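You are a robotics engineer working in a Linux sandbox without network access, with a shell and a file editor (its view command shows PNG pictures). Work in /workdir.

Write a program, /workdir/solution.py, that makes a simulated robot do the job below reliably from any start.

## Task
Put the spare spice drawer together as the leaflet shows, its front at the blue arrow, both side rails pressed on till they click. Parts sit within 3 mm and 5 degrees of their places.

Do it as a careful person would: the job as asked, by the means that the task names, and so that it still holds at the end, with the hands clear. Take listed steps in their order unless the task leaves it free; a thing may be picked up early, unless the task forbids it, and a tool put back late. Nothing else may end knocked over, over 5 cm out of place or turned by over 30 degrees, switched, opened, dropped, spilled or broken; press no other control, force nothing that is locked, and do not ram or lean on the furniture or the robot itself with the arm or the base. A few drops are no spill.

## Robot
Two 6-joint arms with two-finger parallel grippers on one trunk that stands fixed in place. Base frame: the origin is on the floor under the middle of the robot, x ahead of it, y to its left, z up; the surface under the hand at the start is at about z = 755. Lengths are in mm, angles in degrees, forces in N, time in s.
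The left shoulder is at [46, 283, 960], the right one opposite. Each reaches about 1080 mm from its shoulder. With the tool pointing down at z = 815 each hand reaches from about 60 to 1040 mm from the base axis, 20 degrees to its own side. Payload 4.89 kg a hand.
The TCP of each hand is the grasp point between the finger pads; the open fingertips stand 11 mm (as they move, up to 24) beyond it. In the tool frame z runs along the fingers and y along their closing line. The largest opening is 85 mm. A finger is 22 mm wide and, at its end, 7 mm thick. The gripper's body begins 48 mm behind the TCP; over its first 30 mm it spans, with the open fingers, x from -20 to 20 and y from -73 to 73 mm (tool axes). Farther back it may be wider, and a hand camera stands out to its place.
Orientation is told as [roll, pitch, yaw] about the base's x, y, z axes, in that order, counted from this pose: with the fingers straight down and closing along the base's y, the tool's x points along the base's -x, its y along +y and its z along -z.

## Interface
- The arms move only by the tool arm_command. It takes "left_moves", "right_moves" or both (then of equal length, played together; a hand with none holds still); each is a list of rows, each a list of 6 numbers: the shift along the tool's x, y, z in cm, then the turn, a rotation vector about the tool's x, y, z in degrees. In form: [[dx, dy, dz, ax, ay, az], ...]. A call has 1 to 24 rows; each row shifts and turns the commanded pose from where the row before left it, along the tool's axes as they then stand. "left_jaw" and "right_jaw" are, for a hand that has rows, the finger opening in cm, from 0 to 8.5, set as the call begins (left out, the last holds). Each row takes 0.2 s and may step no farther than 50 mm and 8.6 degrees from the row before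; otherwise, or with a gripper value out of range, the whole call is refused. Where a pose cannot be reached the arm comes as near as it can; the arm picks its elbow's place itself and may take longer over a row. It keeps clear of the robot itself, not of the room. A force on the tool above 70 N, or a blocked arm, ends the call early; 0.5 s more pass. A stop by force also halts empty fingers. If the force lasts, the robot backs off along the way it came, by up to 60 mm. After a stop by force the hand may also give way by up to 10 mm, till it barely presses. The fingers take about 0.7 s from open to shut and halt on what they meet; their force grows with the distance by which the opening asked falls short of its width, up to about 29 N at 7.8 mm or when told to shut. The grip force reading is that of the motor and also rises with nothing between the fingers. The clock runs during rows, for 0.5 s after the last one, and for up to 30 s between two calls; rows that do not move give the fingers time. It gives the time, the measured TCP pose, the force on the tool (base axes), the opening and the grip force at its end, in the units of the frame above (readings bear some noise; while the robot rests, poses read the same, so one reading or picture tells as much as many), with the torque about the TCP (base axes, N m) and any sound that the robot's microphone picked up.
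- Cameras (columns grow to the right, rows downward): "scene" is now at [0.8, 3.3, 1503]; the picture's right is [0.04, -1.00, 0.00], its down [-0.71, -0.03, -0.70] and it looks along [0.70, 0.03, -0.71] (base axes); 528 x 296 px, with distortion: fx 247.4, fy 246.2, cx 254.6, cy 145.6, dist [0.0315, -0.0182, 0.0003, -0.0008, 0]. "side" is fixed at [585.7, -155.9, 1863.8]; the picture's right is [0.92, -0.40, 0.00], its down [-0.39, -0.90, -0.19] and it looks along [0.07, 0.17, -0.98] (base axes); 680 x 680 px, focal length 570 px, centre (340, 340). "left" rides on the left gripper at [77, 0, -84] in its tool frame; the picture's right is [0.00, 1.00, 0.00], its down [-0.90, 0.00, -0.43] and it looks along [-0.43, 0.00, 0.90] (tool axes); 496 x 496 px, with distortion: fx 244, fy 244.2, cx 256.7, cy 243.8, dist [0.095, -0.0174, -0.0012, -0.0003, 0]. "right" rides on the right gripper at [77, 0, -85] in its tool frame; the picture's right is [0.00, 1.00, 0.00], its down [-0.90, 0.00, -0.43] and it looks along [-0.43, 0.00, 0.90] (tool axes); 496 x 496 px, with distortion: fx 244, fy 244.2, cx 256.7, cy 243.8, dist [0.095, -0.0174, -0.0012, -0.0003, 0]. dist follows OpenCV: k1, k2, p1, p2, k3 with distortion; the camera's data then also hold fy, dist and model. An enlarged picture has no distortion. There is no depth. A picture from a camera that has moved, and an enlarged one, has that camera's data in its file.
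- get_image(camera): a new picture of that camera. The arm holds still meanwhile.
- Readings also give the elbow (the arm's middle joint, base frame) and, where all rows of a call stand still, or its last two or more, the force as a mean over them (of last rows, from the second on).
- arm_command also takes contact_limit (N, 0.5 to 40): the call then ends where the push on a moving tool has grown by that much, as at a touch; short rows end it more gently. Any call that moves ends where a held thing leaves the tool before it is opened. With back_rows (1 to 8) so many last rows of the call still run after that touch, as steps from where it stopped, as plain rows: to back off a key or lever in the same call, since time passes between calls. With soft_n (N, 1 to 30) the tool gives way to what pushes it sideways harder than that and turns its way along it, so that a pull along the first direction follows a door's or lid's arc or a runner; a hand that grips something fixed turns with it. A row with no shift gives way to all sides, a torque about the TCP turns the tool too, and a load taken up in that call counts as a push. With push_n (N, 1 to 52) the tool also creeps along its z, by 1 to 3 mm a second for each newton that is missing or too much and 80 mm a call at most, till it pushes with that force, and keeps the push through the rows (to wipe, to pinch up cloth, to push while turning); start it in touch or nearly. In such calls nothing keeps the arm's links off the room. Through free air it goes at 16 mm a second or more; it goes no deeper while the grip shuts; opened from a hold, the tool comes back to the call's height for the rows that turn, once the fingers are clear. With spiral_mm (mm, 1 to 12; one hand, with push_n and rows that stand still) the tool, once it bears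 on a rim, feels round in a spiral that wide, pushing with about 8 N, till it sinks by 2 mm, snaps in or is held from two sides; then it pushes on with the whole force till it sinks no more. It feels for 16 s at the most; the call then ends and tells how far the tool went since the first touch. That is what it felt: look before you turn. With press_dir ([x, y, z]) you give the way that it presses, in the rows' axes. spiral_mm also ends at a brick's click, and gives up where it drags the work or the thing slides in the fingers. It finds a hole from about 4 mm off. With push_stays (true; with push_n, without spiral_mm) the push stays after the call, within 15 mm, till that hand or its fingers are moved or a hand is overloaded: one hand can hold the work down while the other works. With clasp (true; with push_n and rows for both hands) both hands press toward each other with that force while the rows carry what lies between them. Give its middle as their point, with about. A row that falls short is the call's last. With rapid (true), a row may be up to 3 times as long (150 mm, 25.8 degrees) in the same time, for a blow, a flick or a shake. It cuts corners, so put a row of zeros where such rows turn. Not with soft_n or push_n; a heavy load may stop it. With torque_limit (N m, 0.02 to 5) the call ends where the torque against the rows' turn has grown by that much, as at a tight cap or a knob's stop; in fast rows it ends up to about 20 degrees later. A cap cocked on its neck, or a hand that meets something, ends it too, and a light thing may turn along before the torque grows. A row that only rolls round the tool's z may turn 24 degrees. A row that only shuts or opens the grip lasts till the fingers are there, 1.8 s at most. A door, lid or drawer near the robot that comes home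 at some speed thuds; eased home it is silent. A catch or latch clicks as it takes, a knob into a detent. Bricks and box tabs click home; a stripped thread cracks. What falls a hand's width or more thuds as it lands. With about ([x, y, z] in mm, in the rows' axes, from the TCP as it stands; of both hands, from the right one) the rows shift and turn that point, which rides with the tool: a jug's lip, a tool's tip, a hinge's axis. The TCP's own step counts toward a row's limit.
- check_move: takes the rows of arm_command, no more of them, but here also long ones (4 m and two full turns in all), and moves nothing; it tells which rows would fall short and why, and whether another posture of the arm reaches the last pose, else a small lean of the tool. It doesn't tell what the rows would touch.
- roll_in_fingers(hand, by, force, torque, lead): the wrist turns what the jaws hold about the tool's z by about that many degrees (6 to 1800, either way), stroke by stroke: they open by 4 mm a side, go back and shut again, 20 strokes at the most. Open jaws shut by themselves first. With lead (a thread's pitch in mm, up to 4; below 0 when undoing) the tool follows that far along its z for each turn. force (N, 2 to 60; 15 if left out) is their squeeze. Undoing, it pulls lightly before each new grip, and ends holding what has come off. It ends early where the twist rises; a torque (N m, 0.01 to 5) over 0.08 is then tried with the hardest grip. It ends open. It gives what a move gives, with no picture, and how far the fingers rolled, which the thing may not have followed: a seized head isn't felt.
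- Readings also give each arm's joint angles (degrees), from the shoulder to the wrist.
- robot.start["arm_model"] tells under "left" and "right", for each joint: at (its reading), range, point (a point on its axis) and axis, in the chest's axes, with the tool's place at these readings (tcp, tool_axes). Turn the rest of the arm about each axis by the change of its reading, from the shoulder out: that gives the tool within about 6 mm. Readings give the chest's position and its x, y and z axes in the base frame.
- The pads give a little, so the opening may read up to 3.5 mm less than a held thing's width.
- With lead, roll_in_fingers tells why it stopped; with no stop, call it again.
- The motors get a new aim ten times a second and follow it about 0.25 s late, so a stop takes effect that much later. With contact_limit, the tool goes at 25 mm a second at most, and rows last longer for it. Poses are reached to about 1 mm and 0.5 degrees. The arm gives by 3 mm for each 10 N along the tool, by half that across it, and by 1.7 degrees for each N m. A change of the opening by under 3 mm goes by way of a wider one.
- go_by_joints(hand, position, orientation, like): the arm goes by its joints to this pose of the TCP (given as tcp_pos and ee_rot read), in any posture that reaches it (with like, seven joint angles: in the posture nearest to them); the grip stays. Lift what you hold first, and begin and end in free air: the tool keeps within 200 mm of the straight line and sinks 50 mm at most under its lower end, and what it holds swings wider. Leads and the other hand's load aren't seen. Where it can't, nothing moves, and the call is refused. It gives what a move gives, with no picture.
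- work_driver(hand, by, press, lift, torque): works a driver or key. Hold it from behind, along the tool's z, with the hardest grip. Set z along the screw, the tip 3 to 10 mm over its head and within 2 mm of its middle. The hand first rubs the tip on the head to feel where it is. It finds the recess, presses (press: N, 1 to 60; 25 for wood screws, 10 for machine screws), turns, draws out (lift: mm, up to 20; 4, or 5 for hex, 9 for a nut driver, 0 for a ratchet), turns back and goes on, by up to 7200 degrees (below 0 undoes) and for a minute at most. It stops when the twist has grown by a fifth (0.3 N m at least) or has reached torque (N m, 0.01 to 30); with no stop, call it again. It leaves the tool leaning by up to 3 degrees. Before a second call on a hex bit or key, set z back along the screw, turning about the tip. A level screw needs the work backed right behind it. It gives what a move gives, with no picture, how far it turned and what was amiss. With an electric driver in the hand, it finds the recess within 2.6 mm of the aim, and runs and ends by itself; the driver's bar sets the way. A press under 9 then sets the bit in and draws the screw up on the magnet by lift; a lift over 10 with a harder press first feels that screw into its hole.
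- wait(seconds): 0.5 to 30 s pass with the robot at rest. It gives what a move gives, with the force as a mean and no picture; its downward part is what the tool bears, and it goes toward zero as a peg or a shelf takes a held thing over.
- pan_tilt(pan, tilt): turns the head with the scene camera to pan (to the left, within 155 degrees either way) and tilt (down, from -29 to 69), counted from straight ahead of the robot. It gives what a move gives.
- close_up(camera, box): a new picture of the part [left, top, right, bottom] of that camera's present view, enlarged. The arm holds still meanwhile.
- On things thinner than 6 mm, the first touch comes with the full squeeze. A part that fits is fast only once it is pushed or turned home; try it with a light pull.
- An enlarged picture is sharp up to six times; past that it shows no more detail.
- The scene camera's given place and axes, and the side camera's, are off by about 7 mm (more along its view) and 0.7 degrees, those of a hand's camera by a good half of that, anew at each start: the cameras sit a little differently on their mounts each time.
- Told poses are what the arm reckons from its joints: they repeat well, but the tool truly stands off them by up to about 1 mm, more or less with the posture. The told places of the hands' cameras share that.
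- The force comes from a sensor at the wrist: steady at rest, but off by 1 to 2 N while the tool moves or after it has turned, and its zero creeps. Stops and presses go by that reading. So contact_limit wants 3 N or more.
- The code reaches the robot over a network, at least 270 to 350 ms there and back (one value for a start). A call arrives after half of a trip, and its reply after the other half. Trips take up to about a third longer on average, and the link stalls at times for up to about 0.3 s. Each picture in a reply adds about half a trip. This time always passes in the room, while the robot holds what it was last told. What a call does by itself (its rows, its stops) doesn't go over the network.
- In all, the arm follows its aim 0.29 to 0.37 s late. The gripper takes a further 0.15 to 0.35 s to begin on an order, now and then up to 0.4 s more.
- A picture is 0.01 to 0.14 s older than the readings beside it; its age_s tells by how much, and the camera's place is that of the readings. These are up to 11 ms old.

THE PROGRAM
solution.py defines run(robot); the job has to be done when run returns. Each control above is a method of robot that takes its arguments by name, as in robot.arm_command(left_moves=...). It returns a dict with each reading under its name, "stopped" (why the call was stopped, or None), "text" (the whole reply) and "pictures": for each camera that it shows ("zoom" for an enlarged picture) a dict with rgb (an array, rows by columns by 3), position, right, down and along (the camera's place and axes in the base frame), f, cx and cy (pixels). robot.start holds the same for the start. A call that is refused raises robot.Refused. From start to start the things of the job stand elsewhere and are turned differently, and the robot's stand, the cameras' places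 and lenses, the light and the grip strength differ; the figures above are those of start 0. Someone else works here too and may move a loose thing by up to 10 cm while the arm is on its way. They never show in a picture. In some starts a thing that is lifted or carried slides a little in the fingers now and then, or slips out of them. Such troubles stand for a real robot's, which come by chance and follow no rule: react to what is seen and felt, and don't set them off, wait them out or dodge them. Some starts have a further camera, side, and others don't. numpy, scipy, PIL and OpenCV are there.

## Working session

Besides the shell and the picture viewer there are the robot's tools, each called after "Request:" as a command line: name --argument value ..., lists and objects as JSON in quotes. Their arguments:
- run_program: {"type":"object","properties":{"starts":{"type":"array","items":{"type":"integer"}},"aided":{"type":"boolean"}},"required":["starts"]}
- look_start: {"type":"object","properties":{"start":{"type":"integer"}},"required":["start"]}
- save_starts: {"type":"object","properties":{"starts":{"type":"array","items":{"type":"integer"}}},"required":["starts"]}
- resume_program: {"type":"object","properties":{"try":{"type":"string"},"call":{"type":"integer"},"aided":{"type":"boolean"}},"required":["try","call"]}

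Start 0 reads:
time_s: 0.0
left_tcp_pos: [639.6, 227.3, 1097.0]
left_ee_rot: [0.0, 0.0, 0.0]
left_force: [0.0, 0.0, 0.0]
left_wrist_torque: [0.0, 0.0, 0.0]
left_width: 85.3
left_finger_force: 0.1
left_joint angles: [5.7, 14.3, 0.0, 80.5, 94.8, 90.0, 5.7]
left_elbow: [164.0, 403.0, 1371.8]
right_tcp_pos: [525.3, -195.5, 1019.7]
right_ee_rot: [0.0, -0.1, 0.0]
right_force: [0.0, 0.0, 0.0]
right_wrist_torque: [0.0, 0.0, 0.0]
right_width: 85.3
right_finger_force: 0.0
right_joint angles: [10.7, 3.5, 0.0, 104.7, 108.3, 90.0, 10.7]
right_elbow: [85.2, -408.1, 1384.0]
chest position: [-0.2, 0.0, 960.0]
chest axes: [[1.0, 0.0, 0.0], [0.0, 1.0, 0.0], [0.0, 0.0, 1.0]]
head pan, tilt: [2.2, 45.2]
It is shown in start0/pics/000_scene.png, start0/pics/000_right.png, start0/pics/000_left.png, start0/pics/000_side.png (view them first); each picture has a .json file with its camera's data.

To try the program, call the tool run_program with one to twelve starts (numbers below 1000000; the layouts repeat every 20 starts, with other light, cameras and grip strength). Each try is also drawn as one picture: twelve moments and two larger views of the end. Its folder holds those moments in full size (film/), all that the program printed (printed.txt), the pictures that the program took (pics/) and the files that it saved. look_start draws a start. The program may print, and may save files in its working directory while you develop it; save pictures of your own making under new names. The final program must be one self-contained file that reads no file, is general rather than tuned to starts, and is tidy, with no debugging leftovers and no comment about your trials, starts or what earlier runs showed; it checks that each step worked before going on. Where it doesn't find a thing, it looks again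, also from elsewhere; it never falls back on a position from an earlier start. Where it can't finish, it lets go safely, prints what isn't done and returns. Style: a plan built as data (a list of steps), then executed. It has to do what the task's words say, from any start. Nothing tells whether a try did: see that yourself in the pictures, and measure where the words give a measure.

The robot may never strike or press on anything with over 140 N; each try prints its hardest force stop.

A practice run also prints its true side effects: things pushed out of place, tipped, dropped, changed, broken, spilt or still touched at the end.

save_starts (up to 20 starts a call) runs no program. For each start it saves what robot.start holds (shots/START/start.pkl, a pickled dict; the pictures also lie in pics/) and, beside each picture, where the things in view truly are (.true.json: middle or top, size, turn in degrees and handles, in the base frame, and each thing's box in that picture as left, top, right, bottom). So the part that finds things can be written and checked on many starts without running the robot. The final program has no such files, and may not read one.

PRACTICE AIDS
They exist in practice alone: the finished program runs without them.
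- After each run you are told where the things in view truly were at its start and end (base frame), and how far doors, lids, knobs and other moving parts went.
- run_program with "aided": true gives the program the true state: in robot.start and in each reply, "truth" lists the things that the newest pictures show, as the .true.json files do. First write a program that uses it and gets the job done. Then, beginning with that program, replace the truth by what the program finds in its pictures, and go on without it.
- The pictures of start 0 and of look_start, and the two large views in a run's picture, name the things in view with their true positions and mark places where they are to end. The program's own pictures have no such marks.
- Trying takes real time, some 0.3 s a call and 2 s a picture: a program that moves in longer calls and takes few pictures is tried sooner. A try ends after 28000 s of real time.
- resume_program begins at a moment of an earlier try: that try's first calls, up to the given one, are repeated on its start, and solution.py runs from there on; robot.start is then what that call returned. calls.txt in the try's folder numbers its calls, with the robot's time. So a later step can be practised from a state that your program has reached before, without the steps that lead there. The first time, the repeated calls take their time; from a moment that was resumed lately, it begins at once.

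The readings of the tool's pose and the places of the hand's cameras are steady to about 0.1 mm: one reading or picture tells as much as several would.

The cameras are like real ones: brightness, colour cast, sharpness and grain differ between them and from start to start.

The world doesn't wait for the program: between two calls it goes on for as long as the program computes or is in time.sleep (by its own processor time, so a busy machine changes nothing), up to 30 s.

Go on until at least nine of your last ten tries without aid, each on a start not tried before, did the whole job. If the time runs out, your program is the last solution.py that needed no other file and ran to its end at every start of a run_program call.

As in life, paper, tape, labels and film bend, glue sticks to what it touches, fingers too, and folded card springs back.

```bash
cd /workdir; ls -laR . | head -50; cat start0/pics/*.json; nproc; free -g; python3 -c "import cv2, scipy, numpy; print(cv2.__version__, scipy.__version__, numpy.__version__)"
```

```text
.:
total 16
drwxr-xr-x  4 agent agent 4096 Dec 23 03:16 .
drwxr-xr-x 22 root  root  4096 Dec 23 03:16 ..
drwxr-xr-x  2 agent agent 4096 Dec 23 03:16 pics
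drwxr-xr-x  3 agent agent 4096 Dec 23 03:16 start0

./pics:
total 8
drwxr-xr-x 2 agent agent 4096 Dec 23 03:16 .
drwxr-xr-x 4 agent agent 4096 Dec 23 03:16 ..

./start0:
total 12
drwxr-xr-x 3 agent agent 4096 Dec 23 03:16 .
drwxr-xr-x 4 agent agent 4096 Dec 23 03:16 ..
drwxr-xr-x 2 agent agent 4096 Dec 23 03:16 pics

./start0/pics:
total 1428
drwxr-xr-x 2 agent agent   4096 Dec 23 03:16 .
drwxr-xr-x 3 agent agent   4096 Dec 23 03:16 ..
-rw-r--r-- 1 agent agent    272 Jan  1  1970 000_left.json
-rw-r--r-- 1 agent agent 286800 Jan  1  1970 000_left.png
-rw-r--r-- 1 agent agent    274 Jan  1  1970 000_right.json
-rw-r--r-- 1 agent agent 268982 Jan  1  1970 000_right.png
-rw-r--r-- 1 agent agent    269 Jan  1  1970 000_scene.json
-rw-r--r-- 1 agent agent 245183 Jan  1  1970 000_scene.png
-rw-r--r-- 1 agent agent    197 Jan  1  1970 000_side.json
-rw-r--r-- 1 agent agent 628056 Jan  1  1970 000_side.png
{"position": [563.0, 226.5, 1181.5], "right": [0.0001, 1.0, 0.0008], "down": [0.9023, -0.0005, 0.4311], "along": [0.4311, 0.0008, -0.9023], "f": 244.0, "cx": 256.7, "cy": 243.8, "fy": 244.2, "dist": [0.095, -0.0174, -0.0012, -0.0003, 0], "model": "radial", "age_s": 0.112}{"position": [448.1, -196.0, 1105.5], "right": [-0.0003, 1.0, 0.0015], "down": [0.9022, -0.0004, 0.4315], "along": [0.4315, 0.0015, -0.9022], "f": 244.0, "cx": 256.7, "cy": 243.8, "fy": 244.2, "dist": [0.095, -0.0174, -0.0012, -0.0003, 0], "model": "radial", "age_s": 0.109}{"position": [0.8, 3.3, 1503.0], "right": [0.038, -0.9993, 0.0], "down": [-0.7094, -0.027, -0.7043], "along": [0.7038, 0.0267, -0.7099], "f": 247.4, "cx": 254.6, "cy": 145.6, "fy": 246.2, "dist": [0.0315, -0.0182, 0.0003, -0.0008, 0], "model": "radial", "age_s": 0.122}{"position": [585.7, -155.9, 1863.8], "right": [0.9164, -0.4002, 0.0], "down":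 [-0.3932, -0.9004, -0.1865], "along": [0.0746, 0.1709, -0.9825], "f": 569.8, "cx": 340.0, "cy": 340.0, "age_s": 0.129}2
               total        used        free      shared  buff/cache   available
Mem:               3           0           3           0           0           3
Swap:              0           0           0
4.12.0 1.16.1 2.3.5
```

View /workdir/start0/pics/000_scene.png

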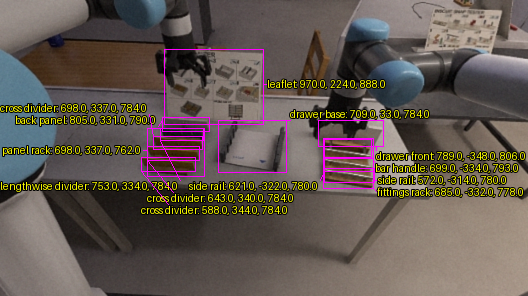

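View /workdir/start0/pics/000_side.png

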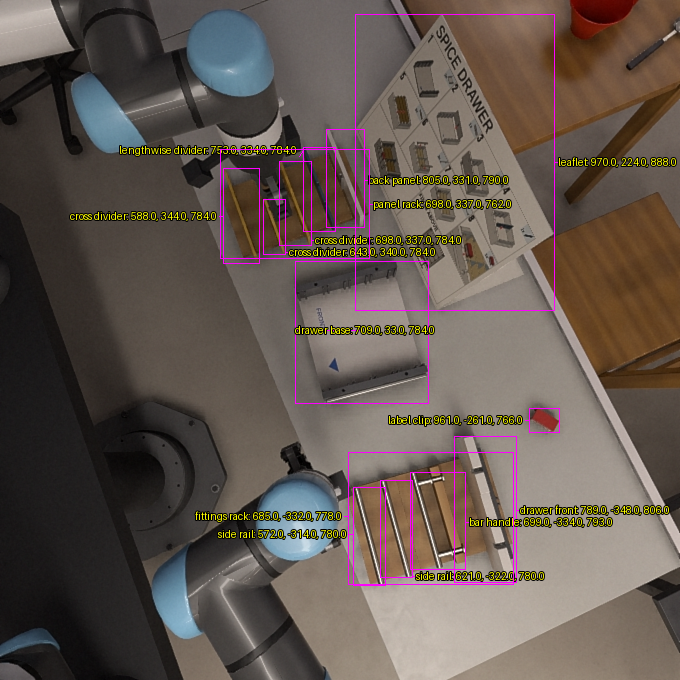

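View /workdir/start0/pics/000_left.png

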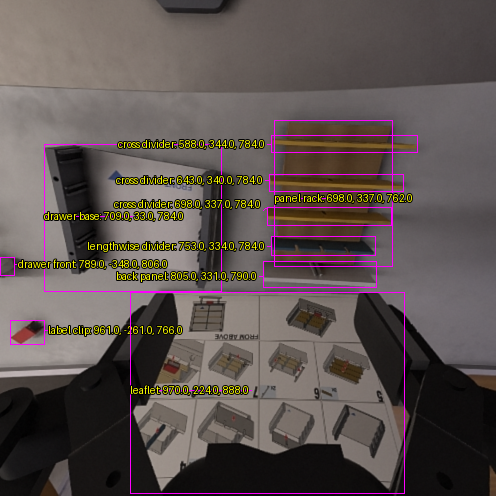

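View /workdir/start0/pics/000_right.png

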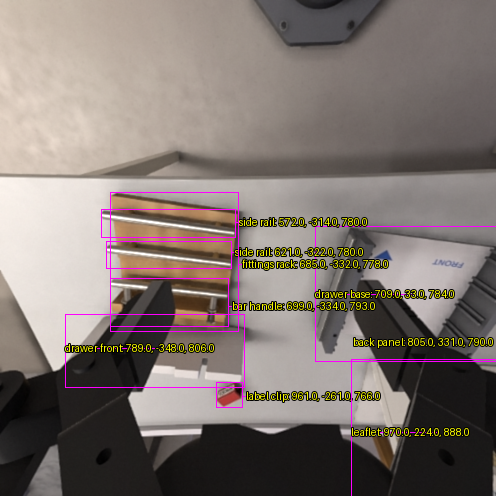

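Request:
save_starts --starts '[0,1,2,3,4,5,6,7,8,9,10,11,12,13,14,15,16,17,18,19]'

```text
shots/0: start.pkl, pics/000_scene.true.json, pics/000_right.true.json, pics/000_left.true.json, pics/000_side.true.json
shots/1: start.pkl, pics/000_scene.true.json, pics/000_right.true.json, pics/000_left.true.json, pics/000_side.true.json
shots/2: start.pkl, pics/000_scene.true.json, pics/000_right.true.json, pics/000_left.true.json, pics/000_side.true.json
shots/3: start.pkl, pics/000_scene.true.json, pics/000_right.true.json, pics/000_left.true.json, pics/000_side.true.json
shots/4: start.pkl, pics/000_scene.true.json, pics/000_right.true.json, pics/000_left.true.json, pics/000_side.true.json
shots/5: start.pkl, pics/000_scene.true.json, pics/000_right.true.json, pics/000_left.true.json, pics/000_side.true.json
shots/6: start.pkl, pics/000_scene.true.json, pics/000_right.true.json, pics/000_left.true.json, pics/000_side.true.json
shots/7: start.pkl, pics/000_scene.true.json, pics/000_right.true.json, pics/000_left.true.json, pics/000_side.true.json
shots/8: start.pkl, pics/000_scene.true.json, pics/000_right.true.json, pics/000_left.true.json, pics/000_side.true.json
shots/9: start.pkl, pics/000_scene.true.json, pics/000_right.true.json, pics/000_left.true.json, pics/000_side.true.json
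shots/10: start.pkl, pics/000_scene.true.json, pics/000_right.true.json, pics/000_left.true.json, pics/000_side.true.json
shots/11: start.pkl, pics/000_scene.true.json, pics/000_right.true.json, pics/000_left.true.json, pics/000_side.true.json
shots/12: start.pkl, pics/000_scene.true.json, pics/000_right.true.json, pics/000_left.true.json, pics/000_side.true.json
shots/13: start.pkl, pics/000_scene.true.json, pics/000_right.true.json, pics/000_left.true.json, pics/000_side.true.json
shots/14: start.pkl, pics/000_scene.true.json, pics/000_right.true.json, pics/000_left.true.json, pics/000_side.true.json
shots/15: start.pkl, pics/000_scene.true.json, pics/000_right.true.json, pics/000_left.true.json, pics/000_side.true.json
shots/16: start.pkl, pics/000_scene.true.json, pics/000_right.true.json, pics/000_left.true.json, pics/000_side.true.json
shots/17: start.pkl, pics/000_scene.true.json, pics/000_right.true.json, pics/000_left.true.json, pics/000_side.true.json
shots/18: start.pkl, pics/000_scene.true.json, pics/000_right.true.json, pics/000_left.true.json, pics/000_side.true.json
shots/19: start.pkl, pics/000_scene.true.json, pics/000_right.true.json, pics/000_left.true.json, pics/000_side.true.json
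```

```bash
cd /workdir; ls -R shots/0 shots/1; cat shots/0/pics/000_side.true.json; echo; python3 -c "
import pickle
d=pickle.load(open('shots/0/start.pkl','rb'))
for k,v in d.items():
    if k=='pictures':
        for c,p in v.items(): print(c,{a:(b if a!='rgb' else b.shape) for a,b in p.items()})
    else: print(k,v)
"
```

```text
shots/0:
pics
start.pkl

shots/0/pics:
000_left.json
000_left.png
000_left.true.json
000_right.json
000_right.png
000_right.true.json
000_scene.json
000_scene.png
000_scene.true.json
000_side.json
000_side.png
000_side.true.json

shots/1:
pics
start.pkl

shots/1/pics:
000_left.json
000_left.png
000_left.true.json
000_right.json
000_right.png
000_right.true.json
000_scene.json
000_scene.png
000_scene.true.json
000_side.json
000_side.png
000_side.true.json
{"time_s": 0.0, "things": [{"name": "drawer base", "centre": [709.0, 33.0, 784.0], "size": [234.0, 200.0, 58.0], "yaw": -99.0, "tilt": 0, "foot_top_z": [755.0, 813.0], "box": [295, 261, 428, 403]}, {"name": "back panel", "centre": [805.0, 331.0, 790.0], "size": [195.0, 13.0, 58.0], "yaw": -93.0, "tilt": 0, "foot_top_z": [761.0, 819.0], "box": [326, 129, 364, 227]}, {"name": "drawer front", "centre": [789.0, -348.0, 806.0], "size": [244.0, 36.0, 91.0], "yaw": -99.0, "tilt": 0, "foot_top_z": [761.0, 852.0], "box": [454, 436, 516, 582]}, {"name": "lengthwise divider", "centre": [753.0, 334.0, 784.0], "size": [171.0, 5.0, 46.0], "yaw": -93.0, "tilt": 0, "foot_top_z": [761.0, 807.0], "box": [303, 147, 335, 231]}, {"name": "cross divider", "centre": [698.0, 337.0, 784.0], "size": [195.0, 5.0, 46.0], "yaw": -93.0, "tilt": 0, "foot_top_z": [761.0, 807.0], "box": [279, 161, 311, 245]}, {"name": "cross divider", "centre": [643.0, 340.0, 784.0], "size": [195.0, 5.0, 46.0], "yaw": -93.0, "tilt": 0, "foot_top_z":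 [761.0, 807.0], "box": [263, 199, 285, 254]}, {"name": "cross divider", "centre": [588.0, 344.0, 784.0], "size": [195.0, 5.0, 46.0], "yaw": -93.0, "tilt": 0, "foot_top_z": [761.0, 807.0], "box": [223, 168, 259, 263]}, {"name": "bar handle", "centre": [699.0, -334.0, 793.0], "size": [170.0, 56.0, 18.0], "yaw": -99.0, "tilt": 4, "foot_top_z": [783.0, 804.0], "box": [410, 472, 465, 569]}, {"name": "label clip", "centre": [961.0, -261.0, 766.0], "size": [46.0, 23.0, 22.0], "yaw": -55.0, "tilt": 0, "foot_top_z": [755.0, 777.0], "box": [529, 408, 559, 432]}, {"name": "side rail", "centre": [572.0, -314.0, 780.0], "size": [12.0, 170.0, 35.0], "yaw": -9.0, "tilt": 0, "foot_top_z": [763.0, 798.0], "box": [353, 487, 385, 585]}, {"name": "side rail", "centre": [621.0, -322.0, 780.0], "size": [12.0, 170.0, 35.0], "yaw": -9.0, "tilt": 0, "foot_top_z": [763.0, 798.0], "box": [380, 480, 412, 577]}, {"name": "fittings rack", "centre": [685.0, -332.0, 778.0], "size": [170.0, 270.0, 47.0], "yaw": -99.0, "tilt": 0, "foot_top_z": [755.0, 802.0], "box": [348, 452, 513, 584]}, {"name": "panel rack", "centre": [698.0, 337.0, 762.0], "size": [150.0, 270.0, 14.0], "yaw": -93.0, "tilt": 0, "foot_top_z": [755.0, 769.0], "box": [220, 149, 369, 258]}, {"name": "leaflet", "centre": [970.0, 224.0, 888.0], "size": [420.0, 193.0, 265.0], "yaw": -91.0, "tilt": 0, "foot_top_z": [755.0, 1020.0], "box": [355, 14, 554, 310]}]}
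stopped None
text time_s: 0.0
left_tcp_pos: [639.6, 227.3, 1097.0]
left_ee_rot: [0.0, 0.0, 0.0]
left_force: [0.0, 0.0, 0.0]
left_wrist_torque: [0.0, 0.0, 0.0]
left_width: 85.3
left_finger_force: 0.1
left_joint angles: [5.7, 14.3, 0.0, 80.5, 94.8, 90.0, 5.7]
left_elbow: [164.0, 403.0, 1371.8]
right_tcp_pos: [525.3, -195.5, 1019.7]
right_ee_rot: [0.0, -0.1, 0.0]
right_force: [0.0, 0.0, 0.0]
right_wrist_torque: [0.0, 0.0, 0.0]
right_width: 85.3
right_finger_force: 0.0
right_joint angles: [10.7, 3.5, 0.0, 104.7, 108.3, 90.0, 10.7]
right_elbow: [85.2, -408.1, 1384.0]
chest position: [-0.2, 0.0, 960.0]
chest axes: [[1.0, 0.0, 0.0], [0.0, 1.0, 0.0], [0.0, 0.0, 1.0]]
head pan, tilt: [2.2, 45.2]
time_s 0.0
left_tcp_pos [639.6, 227.3, 1097.0]
left_ee_rot [0.0, 0.0, 0.0]
left_force [0.0, 0.0, 0.0]
left_wrist_torque [0.0, 0.0, 0.0]
left_width 85.3
left_finger_force 0.1
left_joint angles [5.7, 14.3, 0.0, 80.5, 94.8, 90.0, 5.7]
left_elbow [164.0, 403.0, 1371.8]
right_tcp_pos [525.3, -195.5, 1019.7]
right_ee_rot [0.0, -0.1, 0.0]
right_force [0.0, 0.0, 0.0]
right_wrist_torque [0.0, 0.0, 0.0]
right_width 85.3
right_finger_force 0.0
right_joint angles [10.7, 3.5, 0.0, 104.7, 108.3, 90.0, 10.7]
right_elbow [85.2, -408.1, 1384.0]
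chest position [-0.2, 0.0, 960.0]
chest axes [[1.0, 0.0, 0.0], [0.0, 1.0, 0.0], [0.0, 0.0, 1.0]]
head pan, tilt [2.2, 45.2]
scene {'position': array([8.000e-01, 3.300e+00, 1.503e+03]), 'right': array([ 0.038 , -0.9993,  0.    ]), 'down': array([-0.7094, -0.027 , -0.7043]), 'along': array([ 0.7038,  0.0267, -0.7099]), 'f': 247.4, 'cx': 254.6, 'cy': 145.6, 'fy': 246.2, 'dist': array([ 0.0315, -0.0182,  0.0003, -0.0008,  0.    ]), 'model': 'radial', 'age_s': 0.122, 'rgb': (296, 528, 3)}
right {'position': array([ 448.1, -196. , 1105.5]), 'right': array([-3.0e-04,  1.0e+00,  1.5e-03]), 'down': array([ 9.022e-01, -4.000e-04,  4.315e-01]), 'along': array([ 0.4315,  0.0015, -0.9022]), 'f': 244.0, 'cx': 256.7, 'cy': 243.8, 'fy': 244.2, 'dist': array([ 0.095 , -0.0174, -0.0012, -0.0003,  0.    ]), 'model': 'radial', 'age_s': 0.109, 'rgb': (496, 496, 3)}
left {'position': array([ 563. ,  226.5, 1181.5]), 'right': array([1.e-04, 1.e+00, 8.e-04]), 'down': array([ 9.023e-01, -5.000e-04,  4.311e-01]), 'along': array([ 4.311e-01,  8.000e-04, -9.023e-01]), 'f': 244.0, 'cx': 256.7, 'cy': 243.8, 'fy': 244.2, 'dist': array([ 0.095 , -0.0174, -0.0012, -0.0003,  0.    ]), 'model': 'radial', 'age_s': 0.112, 'rgb': (496, 496, 3)}
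side {'position': array([ 585.7, -155.9, 1863.8]), 'right': array([ 0.9164, -0.4002,  0.    ]), 'down': array([-0.3932, -0.9004, -0.1865]), 'along': array([ 0.0746,  0.1709, -0.9825]), 'f': 569.8, 'cx': 340.0, 'cy': 340.0, 'age_s': 0.129, 'rgb': (680, 680, 3)}
arm_model {'left': {'at': [5.71, 14.32, 0.0, 80.46, 94.83, 89.98, 5.67], 'range': [[-170.0, 170.0], [-95.0, 112.0], [0.0, 0.0], [2.0, 164.0], [-66.0, 273.0], [-170.0, 170.0], [-175.0, 175.0]], 'point': [[60.0, 420.0, 0.0], [46.3, 282.7, 0.0], [46.3, 282.7, 0.0], [163.9, 402.6, 411.8], [552.6, 363.7, 379.1], [540.0, 237.3, 379.1], [639.5, 227.3, 279.1]], 'axis': [[0.0, 0.0, -1.0], [0.0996, 0.995, 0.0], [0.0, 0.0, 0.0], [0.0996, 0.995, 0.0], [-0.0996, -0.995, 0.0], [0.995, -0.0996, 0.0007], [-0.0007, 0.0004, 1.0]], 'slides': [False, False, False, False, False, False, False], 'tcp': [639.6, 227.3, 137.1], 'tool_axes': [[-1.0, 0.0007, -0.0007], [0.0007, 1.0, -0.0004], [0.0007, -0.0004, -1.0]]}, 'right': {'at': [10.71, 3.55, 0.0, 104.66, 108.28, 89.99, 10.71], 'range': [[-170.0, 170.0], [-95.0, 112.0], [0.0, 0.0], [2.0, 164.0], [-66.0, 273.0], [-170.0, 170.0], [-175.0, 175.0]], 'point': [[60.0, -420.0, 0.0], [34.4, -284.4, 0.0], [34.4, -284.4, 0.0], [84.5, -408.2, 424.2], [450.4, -339.0, 301.7], [426.8, -214.2, 301.7], [525.2, -195.6, 201.8]], 'axis': [[0.0, 0.0, 1.0], [-0.1859, 0.9826, 0.0], [0.0, 0.0, 0.0], [-0.1859, 0.9826, 0.0], [0.1859, -0.9826, 0.0], [-0.9826, -0.1859, -0.0013], [0.0012, 0.0005, -1.0]], 'slides': [False, False, False, False, False, False, False], 'tcp': [525.4, -195.5, 59.8], 'tool_axes': [[-1.0, 0.0, -0.0012], [0.0, 1.0, 0.0005], [0.0012, 0.0005, -1.0]]}}
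```

```bash
cd /workdir; cat > show_truth.py <<'E'
import json,glob,pickle
for s in range(20):
    seen={}
    for f in sorted(glob.glob(f'shots/{s}/pics/*.true.json')):
        for t in json.load(open(f))['things']:
            seen[(t['name'],tuple(t['centre']))]=t
    d=pickle.load(open(f'shots/{s}/start.pkl','rb'))
    print('== start',s,d['left_tcp_pos'],d['left_ee_rot'],d['right_tcp_pos'],d['right_ee_rot'],d['chest position'],d['head pan, tilt'],list(d['pictures']))
    for k in sorted(seen):
        t=seen[k]; print('   ',t['name'].ljust(20),t['centre'],t['size'],t['yaw'],t['tilt'],t['foot_top_z'],{a:b for a,b in t.items() if a not in('name','centre','size','yaw','tilt','foot_top_z','box')})
E
python3 show_truth.py | head -150
```

```text
== start 0 [639.6, 227.3, 1097.0] [0.0, 0.0, 0.0] [525.3, -195.5, 1019.7] [0.0, -0.1, 0.0] [-0.2, 0.0, 960.0] [2.2, 45.2] ['scene', 'right', 'left', 'side']
    back panel           [805.0, 331.0, 790.0] [195.0, 13.0, 58.0] -93.0 0 [761.0, 819.0] {}
    bar handle           [699.0, -334.0, 793.0] [170.0, 56.0, 18.0] -99.0 4 [783.0, 804.0] {}
    cross divider        [588.0, 344.0, 784.0] [195.0, 5.0, 46.0] -93.0 0 [761.0, 807.0] {}
    cross divider        [643.0, 340.0, 784.0] [195.0, 5.0, 46.0] -93.0 0 [761.0, 807.0] {}
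    cross divider        [698.0, 337.0, 784.0] [195.0, 5.0, 46.0] -93.0 0 [761.0, 807.0] {}
    drawer base          [709.0, 33.0, 784.0] [234.0, 200.0, 58.0] -99.0 0 [755.0, 813.0] {}
    drawer front         [789.0, -348.0, 806.0] [244.0, 36.0, 91.0] -99.0 0 [761.0, 852.0] {}
    fittings rack        [685.0, -332.0, 778.0] [170.0, 270.0, 47.0] -99.0 0 [755.0, 802.0] {}
    label clip           [961.0, -261.0, 766.0] [46.0, 23.0, 22.0] -55.0 0 [755.0, 777.0] {}
    leaflet              [970.0, 224.0, 888.0] [420.0, 193.0, 265.0] -91.0 0 [755.0, 1020.0] {}
    lengthwise divider   [753.0, 334.0, 784.0] [171.0, 5.0, 46.0] -93.0 0 [761.0, 807.0] {}
    panel rack           [698.0, 337.0, 762.0] [150.0, 270.0, 14.0] -93.0 0 [755.0, 769.0] {}
    side rail            [572.0, -314.0, 780.0] [12.0, 170.0, 35.0] -9.0 0 [763.0, 798.0] {}
    side rail            [621.0, -322.0, 780.0] [12.0, 170.0, 35.0] -9.0 0 [763.0, 798.0] {}
== start 1 [570.7, 160.3, 1042.3] [0.0, 0.0, 0.0] [656.2, -448.9, 1090.8] [0.0, 0.0, -0.1] [-0.1, -0.3, 960.0] [-3.5, 46.8] ['scene', 'right', 'left', 'side']
    back panel           [754.0, 205.0, 790.0] [195.0, 13.0, 58.0] -112.0 0 [761.0, 819.0] {}
    bar handle           [713.0, -400.0, 793.0] [170.0, 56.0, 18.0] -102.0 4 [783.0, 804.0] {}
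    cross divider        [553.0, 288.0, 784.0] [195.0, 5.0, 46.0] -112.0 0 [761.0, 807.0] {}
    cross divider        [604.0, 267.0, 784.0] [195.0, 5.0, 46.0] -112.0 0 [761.0, 807.0] {}
    cross divider        [655.0, 246.0, 784.0] [195.0, 5.0, 46.0] -112.0 0 [761.0, 807.0] {}
    drawer base          [683.0, -29.0, 784.0] [234.0, 200.0, 58.0] -94.0 0 [755.0, 813.0] {}
    drawer front         [802.0, -419.0, 806.0] [244.0, 36.0, 91.0] -102.0 0 [761.0, 852.0] {}
    fittings rack        [699.0, -397.0, 778.0] [170.0, 270.0, 47.0] -102.0 0 [755.0, 802.0] {}
    label clip           [624.0, -191.0, 766.0] [46.0, 23.0, 22.0] 167.0 0 [755.0, 777.0] {}
    leaflet              [926.0, 170.0, 888.0] [420.0, 193.0, 265.0] -90.0 0 [755.0, 1020.0] {}
    lengthwise divider   [706.0, 225.0, 784.0] [171.0, 5.0, 46.0] -112.0 0 [761.0, 807.0] {}
    panel rack           [655.0, 246.0, 762.0] [150.0, 270.0, 14.0] -112.0 0 [755.0, 769.0] {}
    side rail            [586.0, -373.0, 780.0] [12.0, 170.0, 35.0] -12.0 0 [763.0, 798.0] {}
    side rail            [635.0, -384.0, 780.0] [12.0, 170.0, 35.0] -12.0 0 [763.0, 798.0] {}
== start 2 [493.6, 265.3, 1067.8] [0.0, 0.0, 0.0] [633.4, -182.5, 1013.0] [0.0, 0.0, 0.0] [-0.0, 0.1, 960.1] [1.4, 44.8] ['scene', 'right', 'left', 'side']
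    back panel           [754.0, 287.0, 790.0] [195.0, 13.0, 58.0] -97.0 0 [761.0, 819.0] {}
    bar handle           [785.0, -320.0, 793.0] [170.0, 56.0, 18.0] -73.0 4 [783.0, 804.0] {}
    cross divider        [539.0, 314.0, 784.0] [195.0, 5.0, 46.0] -97.0 0 [761.0, 807.0] {}
    cross divider        [593.0, 307.0, 784.0] [195.0, 5.0, 46.0] -97.0 0 [761.0, 807.0] {}
    cross divider        [648.0, 300.0, 784.0] [195.0, 5.0, 46.0] -97.0 0 [761.0, 807.0] {}
    drawer base          [701.0, 0.0, 784.0] [234.0, 200.0, 58.0] -86.0 0 [755.0, 813.0] {}
    drawer front         [872.0, -294.0, 806.0] [244.0, 36.0, 91.0] -73.0 0 [761.0, 852.0] {}
    fittings rack        [771.0, -324.0, 778.0] [170.0, 270.0, 47.0] -73.0 0 [755.0, 802.0] {}
    label clip           [548.0, 117.0, 766.0] [46.0, 23.0, 22.0] 112.0 0 [755.0, 777.0] {}
    lengthwise divider   [702.0, 293.0, 784.0] [171.0, 5.0, 46.0] -97.0 0 [761.0, 807.0] {}
    panel rack           [648.0, 300.0, 762.0] [150.0, 270.0, 14.0] -97.0 0 [755.0, 769.0] {}
    side rail            [661.0, -357.0, 780.0] [12.0, 170.0, 35.0] 17.0 0 [763.0, 798.0] {}
    side rail            [709.0, -343.0, 780.0] [12.0, 170.0, 35.0] 17.0 0 [763.0, 798.0] {}
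== start 3 [552.1, 270.5, 1087.1] [0.0, 0.0, 0.0] [613.4, -210.4, 1074.3] [0.0, 0.0, 0.0] [-0.1, -0.0, 959.9] [8.3, 49.9] ['scene', 'right', 'left', 'side']
    back panel           [659.0, 364.0, 790.0] [195.0, 13.0, 58.0] -96.0 0 [761.0, 819.0] {}
    bar handle           [683.0, -261.0, 793.0] [170.0, 56.0, 18.0] -68.0 4 [783.0, 804.0] {}
    cross divider        [443.0, 386.0, 784.0] [195.0, 5.0, 46.0] -96.0 0 [761.0, 807.0] {}
    cross divider        [497.0, 380.0, 784.0] [195.0, 5.0, 46.0] -96.0 0 [761.0, 807.0] {}
    cross divider        [552.0, 375.0, 784.0] [195.0, 5.0, 46.0] -96.0 0 [761.0, 807.0] {}
    drawer base          [571.0, 22.0, 784.0] [234.0, 200.0, 58.0] -83.0 0 [755.0, 813.0] {}
    drawer front         [767.0, -227.0, 806.0] [244.0, 36.0, 91.0] -68.0 0 [761.0, 852.0] {}
    fittings rack        [670.0, -266.0, 778.0] [170.0, 270.0, 47.0] -68.0 0 [755.0, 802.0] {}
    label clip           [777.0, -25.0, 766.0] [46.0, 23.0, 22.0] -173.0 0 [755.0, 777.0] {}
    leaflet              [819.0, 273.0, 888.0] [420.0, 193.0, 265.0] -89.0 0 [755.0, 1020.0] {}
    lengthwise divider   [607.0, 369.0, 784.0] [171.0, 5.0, 46.0] -96.0 0 [761.0, 807.0] {}
    panel rack           [552.0, 375.0, 762.0] [150.0, 270.0, 14.0] -96.0 0 [755.0, 769.0] {}
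    side rail            [563.0, -309.0, 780.0] [12.0, 170.0, 35.0] 22.0 0 [763.0, 798.0] {}
    side rail            [609.0, -290.0, 780.0] [12.0, 170.0, 35.0] 22.0 0 [763.0, 798.0] {}
== start 4 [672.5, 266.8, 1072.0] [0.0, 0.0, 0.0] [721.2, -332.6, 1015.2] [0.0, -0.1, 0.0] [0.1, 0.1, 959.9] [-8.3, 46.8] ['scene', 'right', 'left', 'side']
    back panel           [797.0, 279.0, 790.0] [195.0, 13.0, 58.0] -88.0 0 [761.0, 819.0] {}
    bar handle           [711.0, -347.0, 793.0] [170.0, 56.0, 18.0] -84.0 4 [783.0, 804.0] {}
    cross divider        [579.0, 270.0, 784.0] [195.0, 5.0, 46.0] -88.0 0 [761.0, 807.0] {}
    cross divider        [634.0, 273.0, 784.0] [195.0, 5.0, 46.0] -88.0 0 [761.0, 807.0] {}
    cross divider        [689.0, 275.0, 784.0] [195.0, 5.0, 46.0] -88.0 0 [761.0, 807.0] {}
    drawer base          [719.0, -9.0, 784.0] [234.0, 200.0, 58.0] -72.0 0 [755.0, 813.0] {}
    drawer front         [801.0, -337.0, 806.0] [244.0, 36.0, 91.0] -84.0 0 [761.0, 852.0] {}
    fittings rack        [697.0, -349.0, 778.0] [170.0, 270.0, 47.0] -84.0 0 [755.0, 802.0] {}
    label clip           [600.0, -204.0, 766.0] [46.0, 23.0, 22.0] 39.0 0 [755.0, 777.0] {}
    leaflet              [964.0, 193.0, 888.0] [420.0, 193.0, 265.0] -91.0 0 [755.0, 1020.0] {}
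    lengthwise divider   [744.0, 277.0, 784.0] [171.0, 5.0, 46.0] -88.0 0 [761.0, 807.0] {}
    panel rack           [689.0, 275.0, 762.0] [150.0, 270.0, 14.0] -88.0 0 [755.0, 769.0] {}
    side rail            [582.0, -362.0, 780.0] [12.0, 170.0, 35.0] 6.0 0 [763.0, 798.0] {}
    side rail            [632.0, -371.0, 789.0] [12.0, 170.0, 35.0] -8.0 0 [772.0, 807.0] {}
== start 5 [501.1, 252.1, 1120.0] [0.0, -0.1, 0.0] [625.6, -112.0, 1037.9] [0.0, 0.0, 0.1] [-0.0, -0.1, 960.0] [6.7, 44.0] ['scene', 'right', 'left', 'side']
    back panel           [845.0, 380.0, 790.0] [195.0, 13.0, 58.0] -113.0 0 [761.0, 819.0] {}
    bar handle           [806.0, -211.0, 793.0] [170.0, 56.0, 18.0] -64.0 4 [783.0, 804.0] {}
    cross divider        [646.0, 466.0, 784.0] [195.0, 5.0, 46.0] -113.0 0 [761.0, 807.0] {}
    cross divider        [696.0, 444.0, 784.0] [195.0, 5.0, 46.0] -113.0 0 [761.0, 807.0] {}
    cross divider        [746.0, 422.0, 784.0] [195.0, 5.0, 46.0] -113.0 0 [761.0, 807.0] {}
    drawer base          [712.0, 112.0, 784.0] [234.0, 200.0, 58.0] -164.0 0 [755.0, 813.0] {}
    drawer front         [888.0, -171.0, 806.0] [244.0, 36.0, 91.0] -64.0 0 [761.0, 852.0] {}
    fittings rack        [794.0, -217.0, 778.0] [170.0, 270.0, 47.0] -64.0 0 [755.0, 802.0] {}
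    label clip           [898.0, 54.0, 766.0] [46.0, 23.0, 22.0] -113.0 0 [755.0, 777.0] {}
    lengthwise divider   [797.0, 401.0, 784.0] [171.0, 5.0, 46.0] -113.0 0 [761.0, 807.0] {}
    side rail            [690.0, -268.0, 780.0] [12.0, 170.0, 35.0] 26.0 0 [763.0, 798.0] {}
    side rail            [735.0, -246.0, 780.0] [12.0, 170.0, 35.0] 26.0 0 [763.0, 798.0] {}
== start 6 [675.6, 422.7, 1013.2] [0.0, 0.0, 0.0] [535.2, -166.5, 1066.7] [0.0, -0.1, 0.0] [-0.1, -0.0, 959.8] [2.3, 43.6] ['scene', 'right', 'left', 'side']
    back panel           [836.0, 385.0, 790.0] [195.0, 13.0, 58.0] -93.0 0 [761.0, 819.0] {}
    bar handle           [800.0, -316.0, 793.0] [170.0, 56.0, 18.0] -118.0 4 [783.0, 804.0] {}
    cross divider        [619.0, 395.0, 784.0] [195.0, 5.0, 46.0] -93.0 0 [761.0, 807.0] {}
    cross divider        [674.0, 392.0, 784.0] [195.0, 5.0, 46.0] -93.0 0 [761.0, 807.0] {}
    cross divider        [729.0, 390.0, 784.0] [195.0, 5.0, 46.0] -93.0 0 [761.0, 807.0] {}
    drawer base          [794.0, 45.0, 784.0] [234.0, 200.0, 58.0] -87.0 0 [755.0, 813.0] {}
    drawer front         [881.0, -358.0, 806.0] [244.0, 36.0, 91.0] -118.0 0 [761.0, 852.0] {}
    fittings rack        [788.0, -309.0, 778.0] [170.0, 270.0, 47.0] -118.0 0 [755.0, 802.0] {}
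    label clip           [648.0, 82.0, 766.0] [46.0, 23.0, 22.0] 115.0 0 [755.0, 777.0] {}
    leaflet              [1025.0, 303.0, 888.0] [420.0, 193.0, 265.0] -91.0 0 [755.0, 1020.0] {}
    lengthwise divider   [784.0, 387.0, 784.0] [171.0, 5.0, 46.0] -93.0 0 [761.0, 807.0] {}
    panel rack           [729.0, 390.0, 762.0] [150.0, 270.0, 14.0] -93.0 0 [755.0, 769.0] {}
    side rail            [686.0, -256.0, 780.0] [12.0, 170.0, 35.0] -28.0 0 [763.0, 798.0] {}
    side rail            [730.0, -279.0, 780.0] [12.0, 170.0, 35.0] -28.0 0 [763.0, 798.0] {}
== start 7 [583.6, 210.0, 1024.8] [0.0, 0.0, 0.0] [618.9, -258.4, 1078.9] [0.0, -0.1, 0.0] [0.1, -0.2, 960.0] [1.7, 46.6] ['scene', 'right', 'left', 'side']
    back panel           [758.0, 365.0, 790.0] [195.0, 13.0, 58.0] -106.0 0 [761.0, 819.0] {}
    bar handle           [758.0, -296.0, 793.0] [170.0, 56.0, 18.0] -105.0 4 [783.0, 804.0] {}
    cross divider        [549.0, 424.0, 784.0] [195.0, 5.0, 46.0] -106.0 0 [761.0, 807.0] {}
    cross divider        [602.0, 409.0, 784.0] [195.0, 5.0, 46.0] -106.0 0 [761.0, 807.0] {}
    cross divider        [655.0, 394.0, 784.0] [195.0, 5.0, 46.0] -106.0 0 [761.0, 807.0] {}
    drawer base          [682.0, -9.0, 784.0] [234.0, 200.0, 58.0] -175.0 0 [755.0, 813.0] {}
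    drawer front         [846.0, -320.0, 806.0] [244.0, 36.0, 91.0] -105.0 0 [761.0, 852.0] {}
    fittings rack        [745.0, -292.0, 778.0] [170.0, 270.0, 47.0] -105.0 0 [755.0, 802.0] {}
    label clip           [518.0, -64.0, 766.0] [46.0, 23.0, 22.0] 135.0 0 [755.0, 777.0] {}
    leaflet              [922.0, 256.0, 888.0] [420.0, 193.0, 265.0] -91.0 0 [755.0, 1020.0] {}
    lengthwise divider   [708.0, 379.0, 784.0] [171.0, 5.0, 46.0] -106.0 0 [761.0, 807.0] {}
    panel rack           [655.0, 394.0, 762.0] [150.0, 270.0, 14.0] -106.0 0 [755.0, 769.0] {}
    side rail            [634.0, -262.0, 780.0] [12.0, 170.0, 35.0] -15.0 0 [763.0, 798.0] {}
    side rail            [682.0, -275.0, 780.0] [12.0, 170.0, 35.0] -15.0 0 [763.0, 798.0] {}
== start 8 [656.5, 274.1, 1016.4] [0.0, 0.0, 0.0] [611.8, -175.6, 1019.0] [0.0, 0.0, 0.0] [-0.0, 0.0, 960.1] [0.8, 43.0] ['scene', 'right', 'left', 'side']
    back panel           [838.0, 343.0, 790.0] [195.0, 13.0, 58.0] -94.0 0 [761.0, 819.0] {}
    bar handle           [831.0, -297.0, 793.0] [170.0, 56.0, 18.0] -81.0 4 [783.0, 804.0] {}
    cross divider        [621.0, 357.0, 784.0] [195.0, 5.0, 46.0] -94.0 0 [761.0, 807.0] {}
    cross divider        [676.0, 353.0, 784.0] [195.0, 5.0, 46.0] -94.0 0 [761.0, 807.0] {}
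    cross divider        [731.0, 350.0, 784.0] [195.0, 5.0, 46.0] -94.0 0 [761.0, 807.0] {}
    drawer base          [747.0, 59.0, 784.0] [234.0, 200.0, 58.0] -177.0 0 [755.0, 813.0] {}
    drawer front         [921.0, -283.0, 806.0] [244.0, 36.0, 91.0] -81.0 0 [761.0, 852.0] {}
    fittings rack        [817.0, -299.0, 778.0] [170.0, 270.0, 47.0] -81.0 0 [755.0, 802.0] {}
    label clip           [973.0, -50.0, 766.0] [46.0, 23.0, 22.0] 60.0 0 [755.0, 777.0] {}
    leaflet              [1014.0, 255.0, 888.0] [420.0, 193.0, 265.0] -89.0 0 [755.0, 1020.0] {}
    lengthwise divider   [786.0, 347.0, 784.0] [171.0, 5.0, 46.0] -94.0 0 [761.0, 807.0] {}
    panel rack           [731.0, 350.0, 762.0] [150.0, 270.0, 14.0] -94.0 0 [755.0, 769.0] {}
    side rail            [704.0, -316.0, 780.0] [12.0, 170.0, 35.0] 9.0 0 [763.0, 798.0] {}
    side rail            [753.0, -309.0, 780.0] [12.0, 170.0, 35.0] 9.0 0 [763.0, 798.0] {}
== start 9 [616.6, 222.1, 1107.1] [0.0, 0.0, 0.0] [595.6, -282.3, 1021.0] [0.0, 0.0, 0.0] [0.0, -0.2, 959.8] [0.7, 44.8] ['scene', 'right', 'left', 'side']
    back panel           [802.0, 306.0, 790.0] [195.0, 13.0, 58.0] -109.0 0 [761.0, 819.0] {}
    bar handle           [724.0, -306.0, 793.0] [170.0, 56.0, 18.0] -93.0 4 [783.0, 804.0] {}
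    cross divider        [596.0, 375.0, 784.0] [195.0, 5.0, 46.0] -109.0 0 [761.0, 807.0] {}
    cross divider        [648.0, 358.0, 784.0] [195.0, 5.0, 46.0] -109.0 0 [761.0, 807.0] {}
    cross divider        [700.0, 340.0, 784.0] [195.0, 5.0, 46.0] -109.0 0 [761.0, 807.0] {}
    drawer base          [722.0, 10.0, 784.0] [234.0, 200.0, 58.0] 96.0 0 [755.0, 813.0] {}
    drawer front         [815.0, -310.0, 806.0] [244.0, 36.0, 91.0] -93.0 0 [761.0, 852.0] {}
    fittings rack        [710.0, -305.0, 778.0] [170.0, 270.0, 47.0] -93.0 0 [755.0, 802.0] {}
    label clip           [582.0, -167.0, 766.0] [46.0, 23.0, 22.0] 172.0 0 [755.0, 777.0] {}
    leaflet              [970.0, 187.0, 888.0] [420.0, 193.0, 265.0] -89.0 0 [755.0, 1020.0] {}
    lengthwise divider   [753.0, 322.0, 784.0] [171.0, 5.0, 46.0] -109.0 0 [761.0, 807.0] {}
    panel rack           [700.0, 340.0, 762.0] [150.0, 270.0, 14.0] -109.0 0 [755.0, 769.0] {}
    side rail            [596.0, -299.0, 780.0] [12.0, 170.0, 35.0] -3.0 0 [763.0, 798.0] {}
    side rail            [664.0, -317.0, 787.0] [12.0, 170.0, 35.0] -13.0 2 [767.0, 808.0] {}
== start 10 [667.4, 314.2, 1062.5] [0.0, 0.0, 0.0] [576.0, -191.5, 1028.8] [0.0, 0.1, 0.1] [-0.0, 0.2, 960.0] [-0.7, 46.8] ['scene', 'right', 'left', 'side']
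    back panel           [806.0, 347.0, 790.0] [195.0, 13.0, 58.0] -78.0 0 [761.0, 819.0] {}
    bar handle           [710.0, -188.0, 793.0] [170.0, 56.0, 18.0] -86.0 4 [783.0, 804.0] {}Traceback (most recent call last):
  File "/workdir/show_truth.py", line 10, in <module>
    t=seen[k]; print('   ',t['name'].ljust(20),t['centre'],t['size'],t['yaw'],t['tilt'],t['foot_top_z'],{a:b for a,b in t.items() if a not in('name','centre','size','yaw','tilt','foot_top_z','box')})
               ~~~~~^^^^^^^^^^^^^^^^^^^^^^^^^^^^^^^^^^^^^^^^^^^^^^^^^^^^^^^^^^^^^^^^^^^^^^^^^^^^^^^^^^^^^^^^^^^^^^^^^^^^^^^^^^^^^^^^^^^^^^^^^^^^^^^^^^^^^^^^^^^^^^^^^^^^^^^^^^^^^^^^^^^^^^^^^^^^^^^^^^^
BrokenPipeError: [Errno 32] Broken pipe
```

```bash
cd /workdir; mkdir -p v; python3 -c "
from PIL import Image
W=Image.new('RGB',(528*3,296*4))
for s in range(12):
    W.paste(Image.open(f'shots/{s}/pics/000_scene.png'),((s%3)*528,(s//3)*296))
W.save('v/scenes.png')
W=Image.new('RGB',(680*3,680*2))
for s in range(6):
    W.paste(Image.open(f'shots/{s+1}/pics/000_side.png').resize((680,680)),((s%3)*680,(s//3)*680))
W.save('v/sides.png')
"
```

```text
(no output)
```

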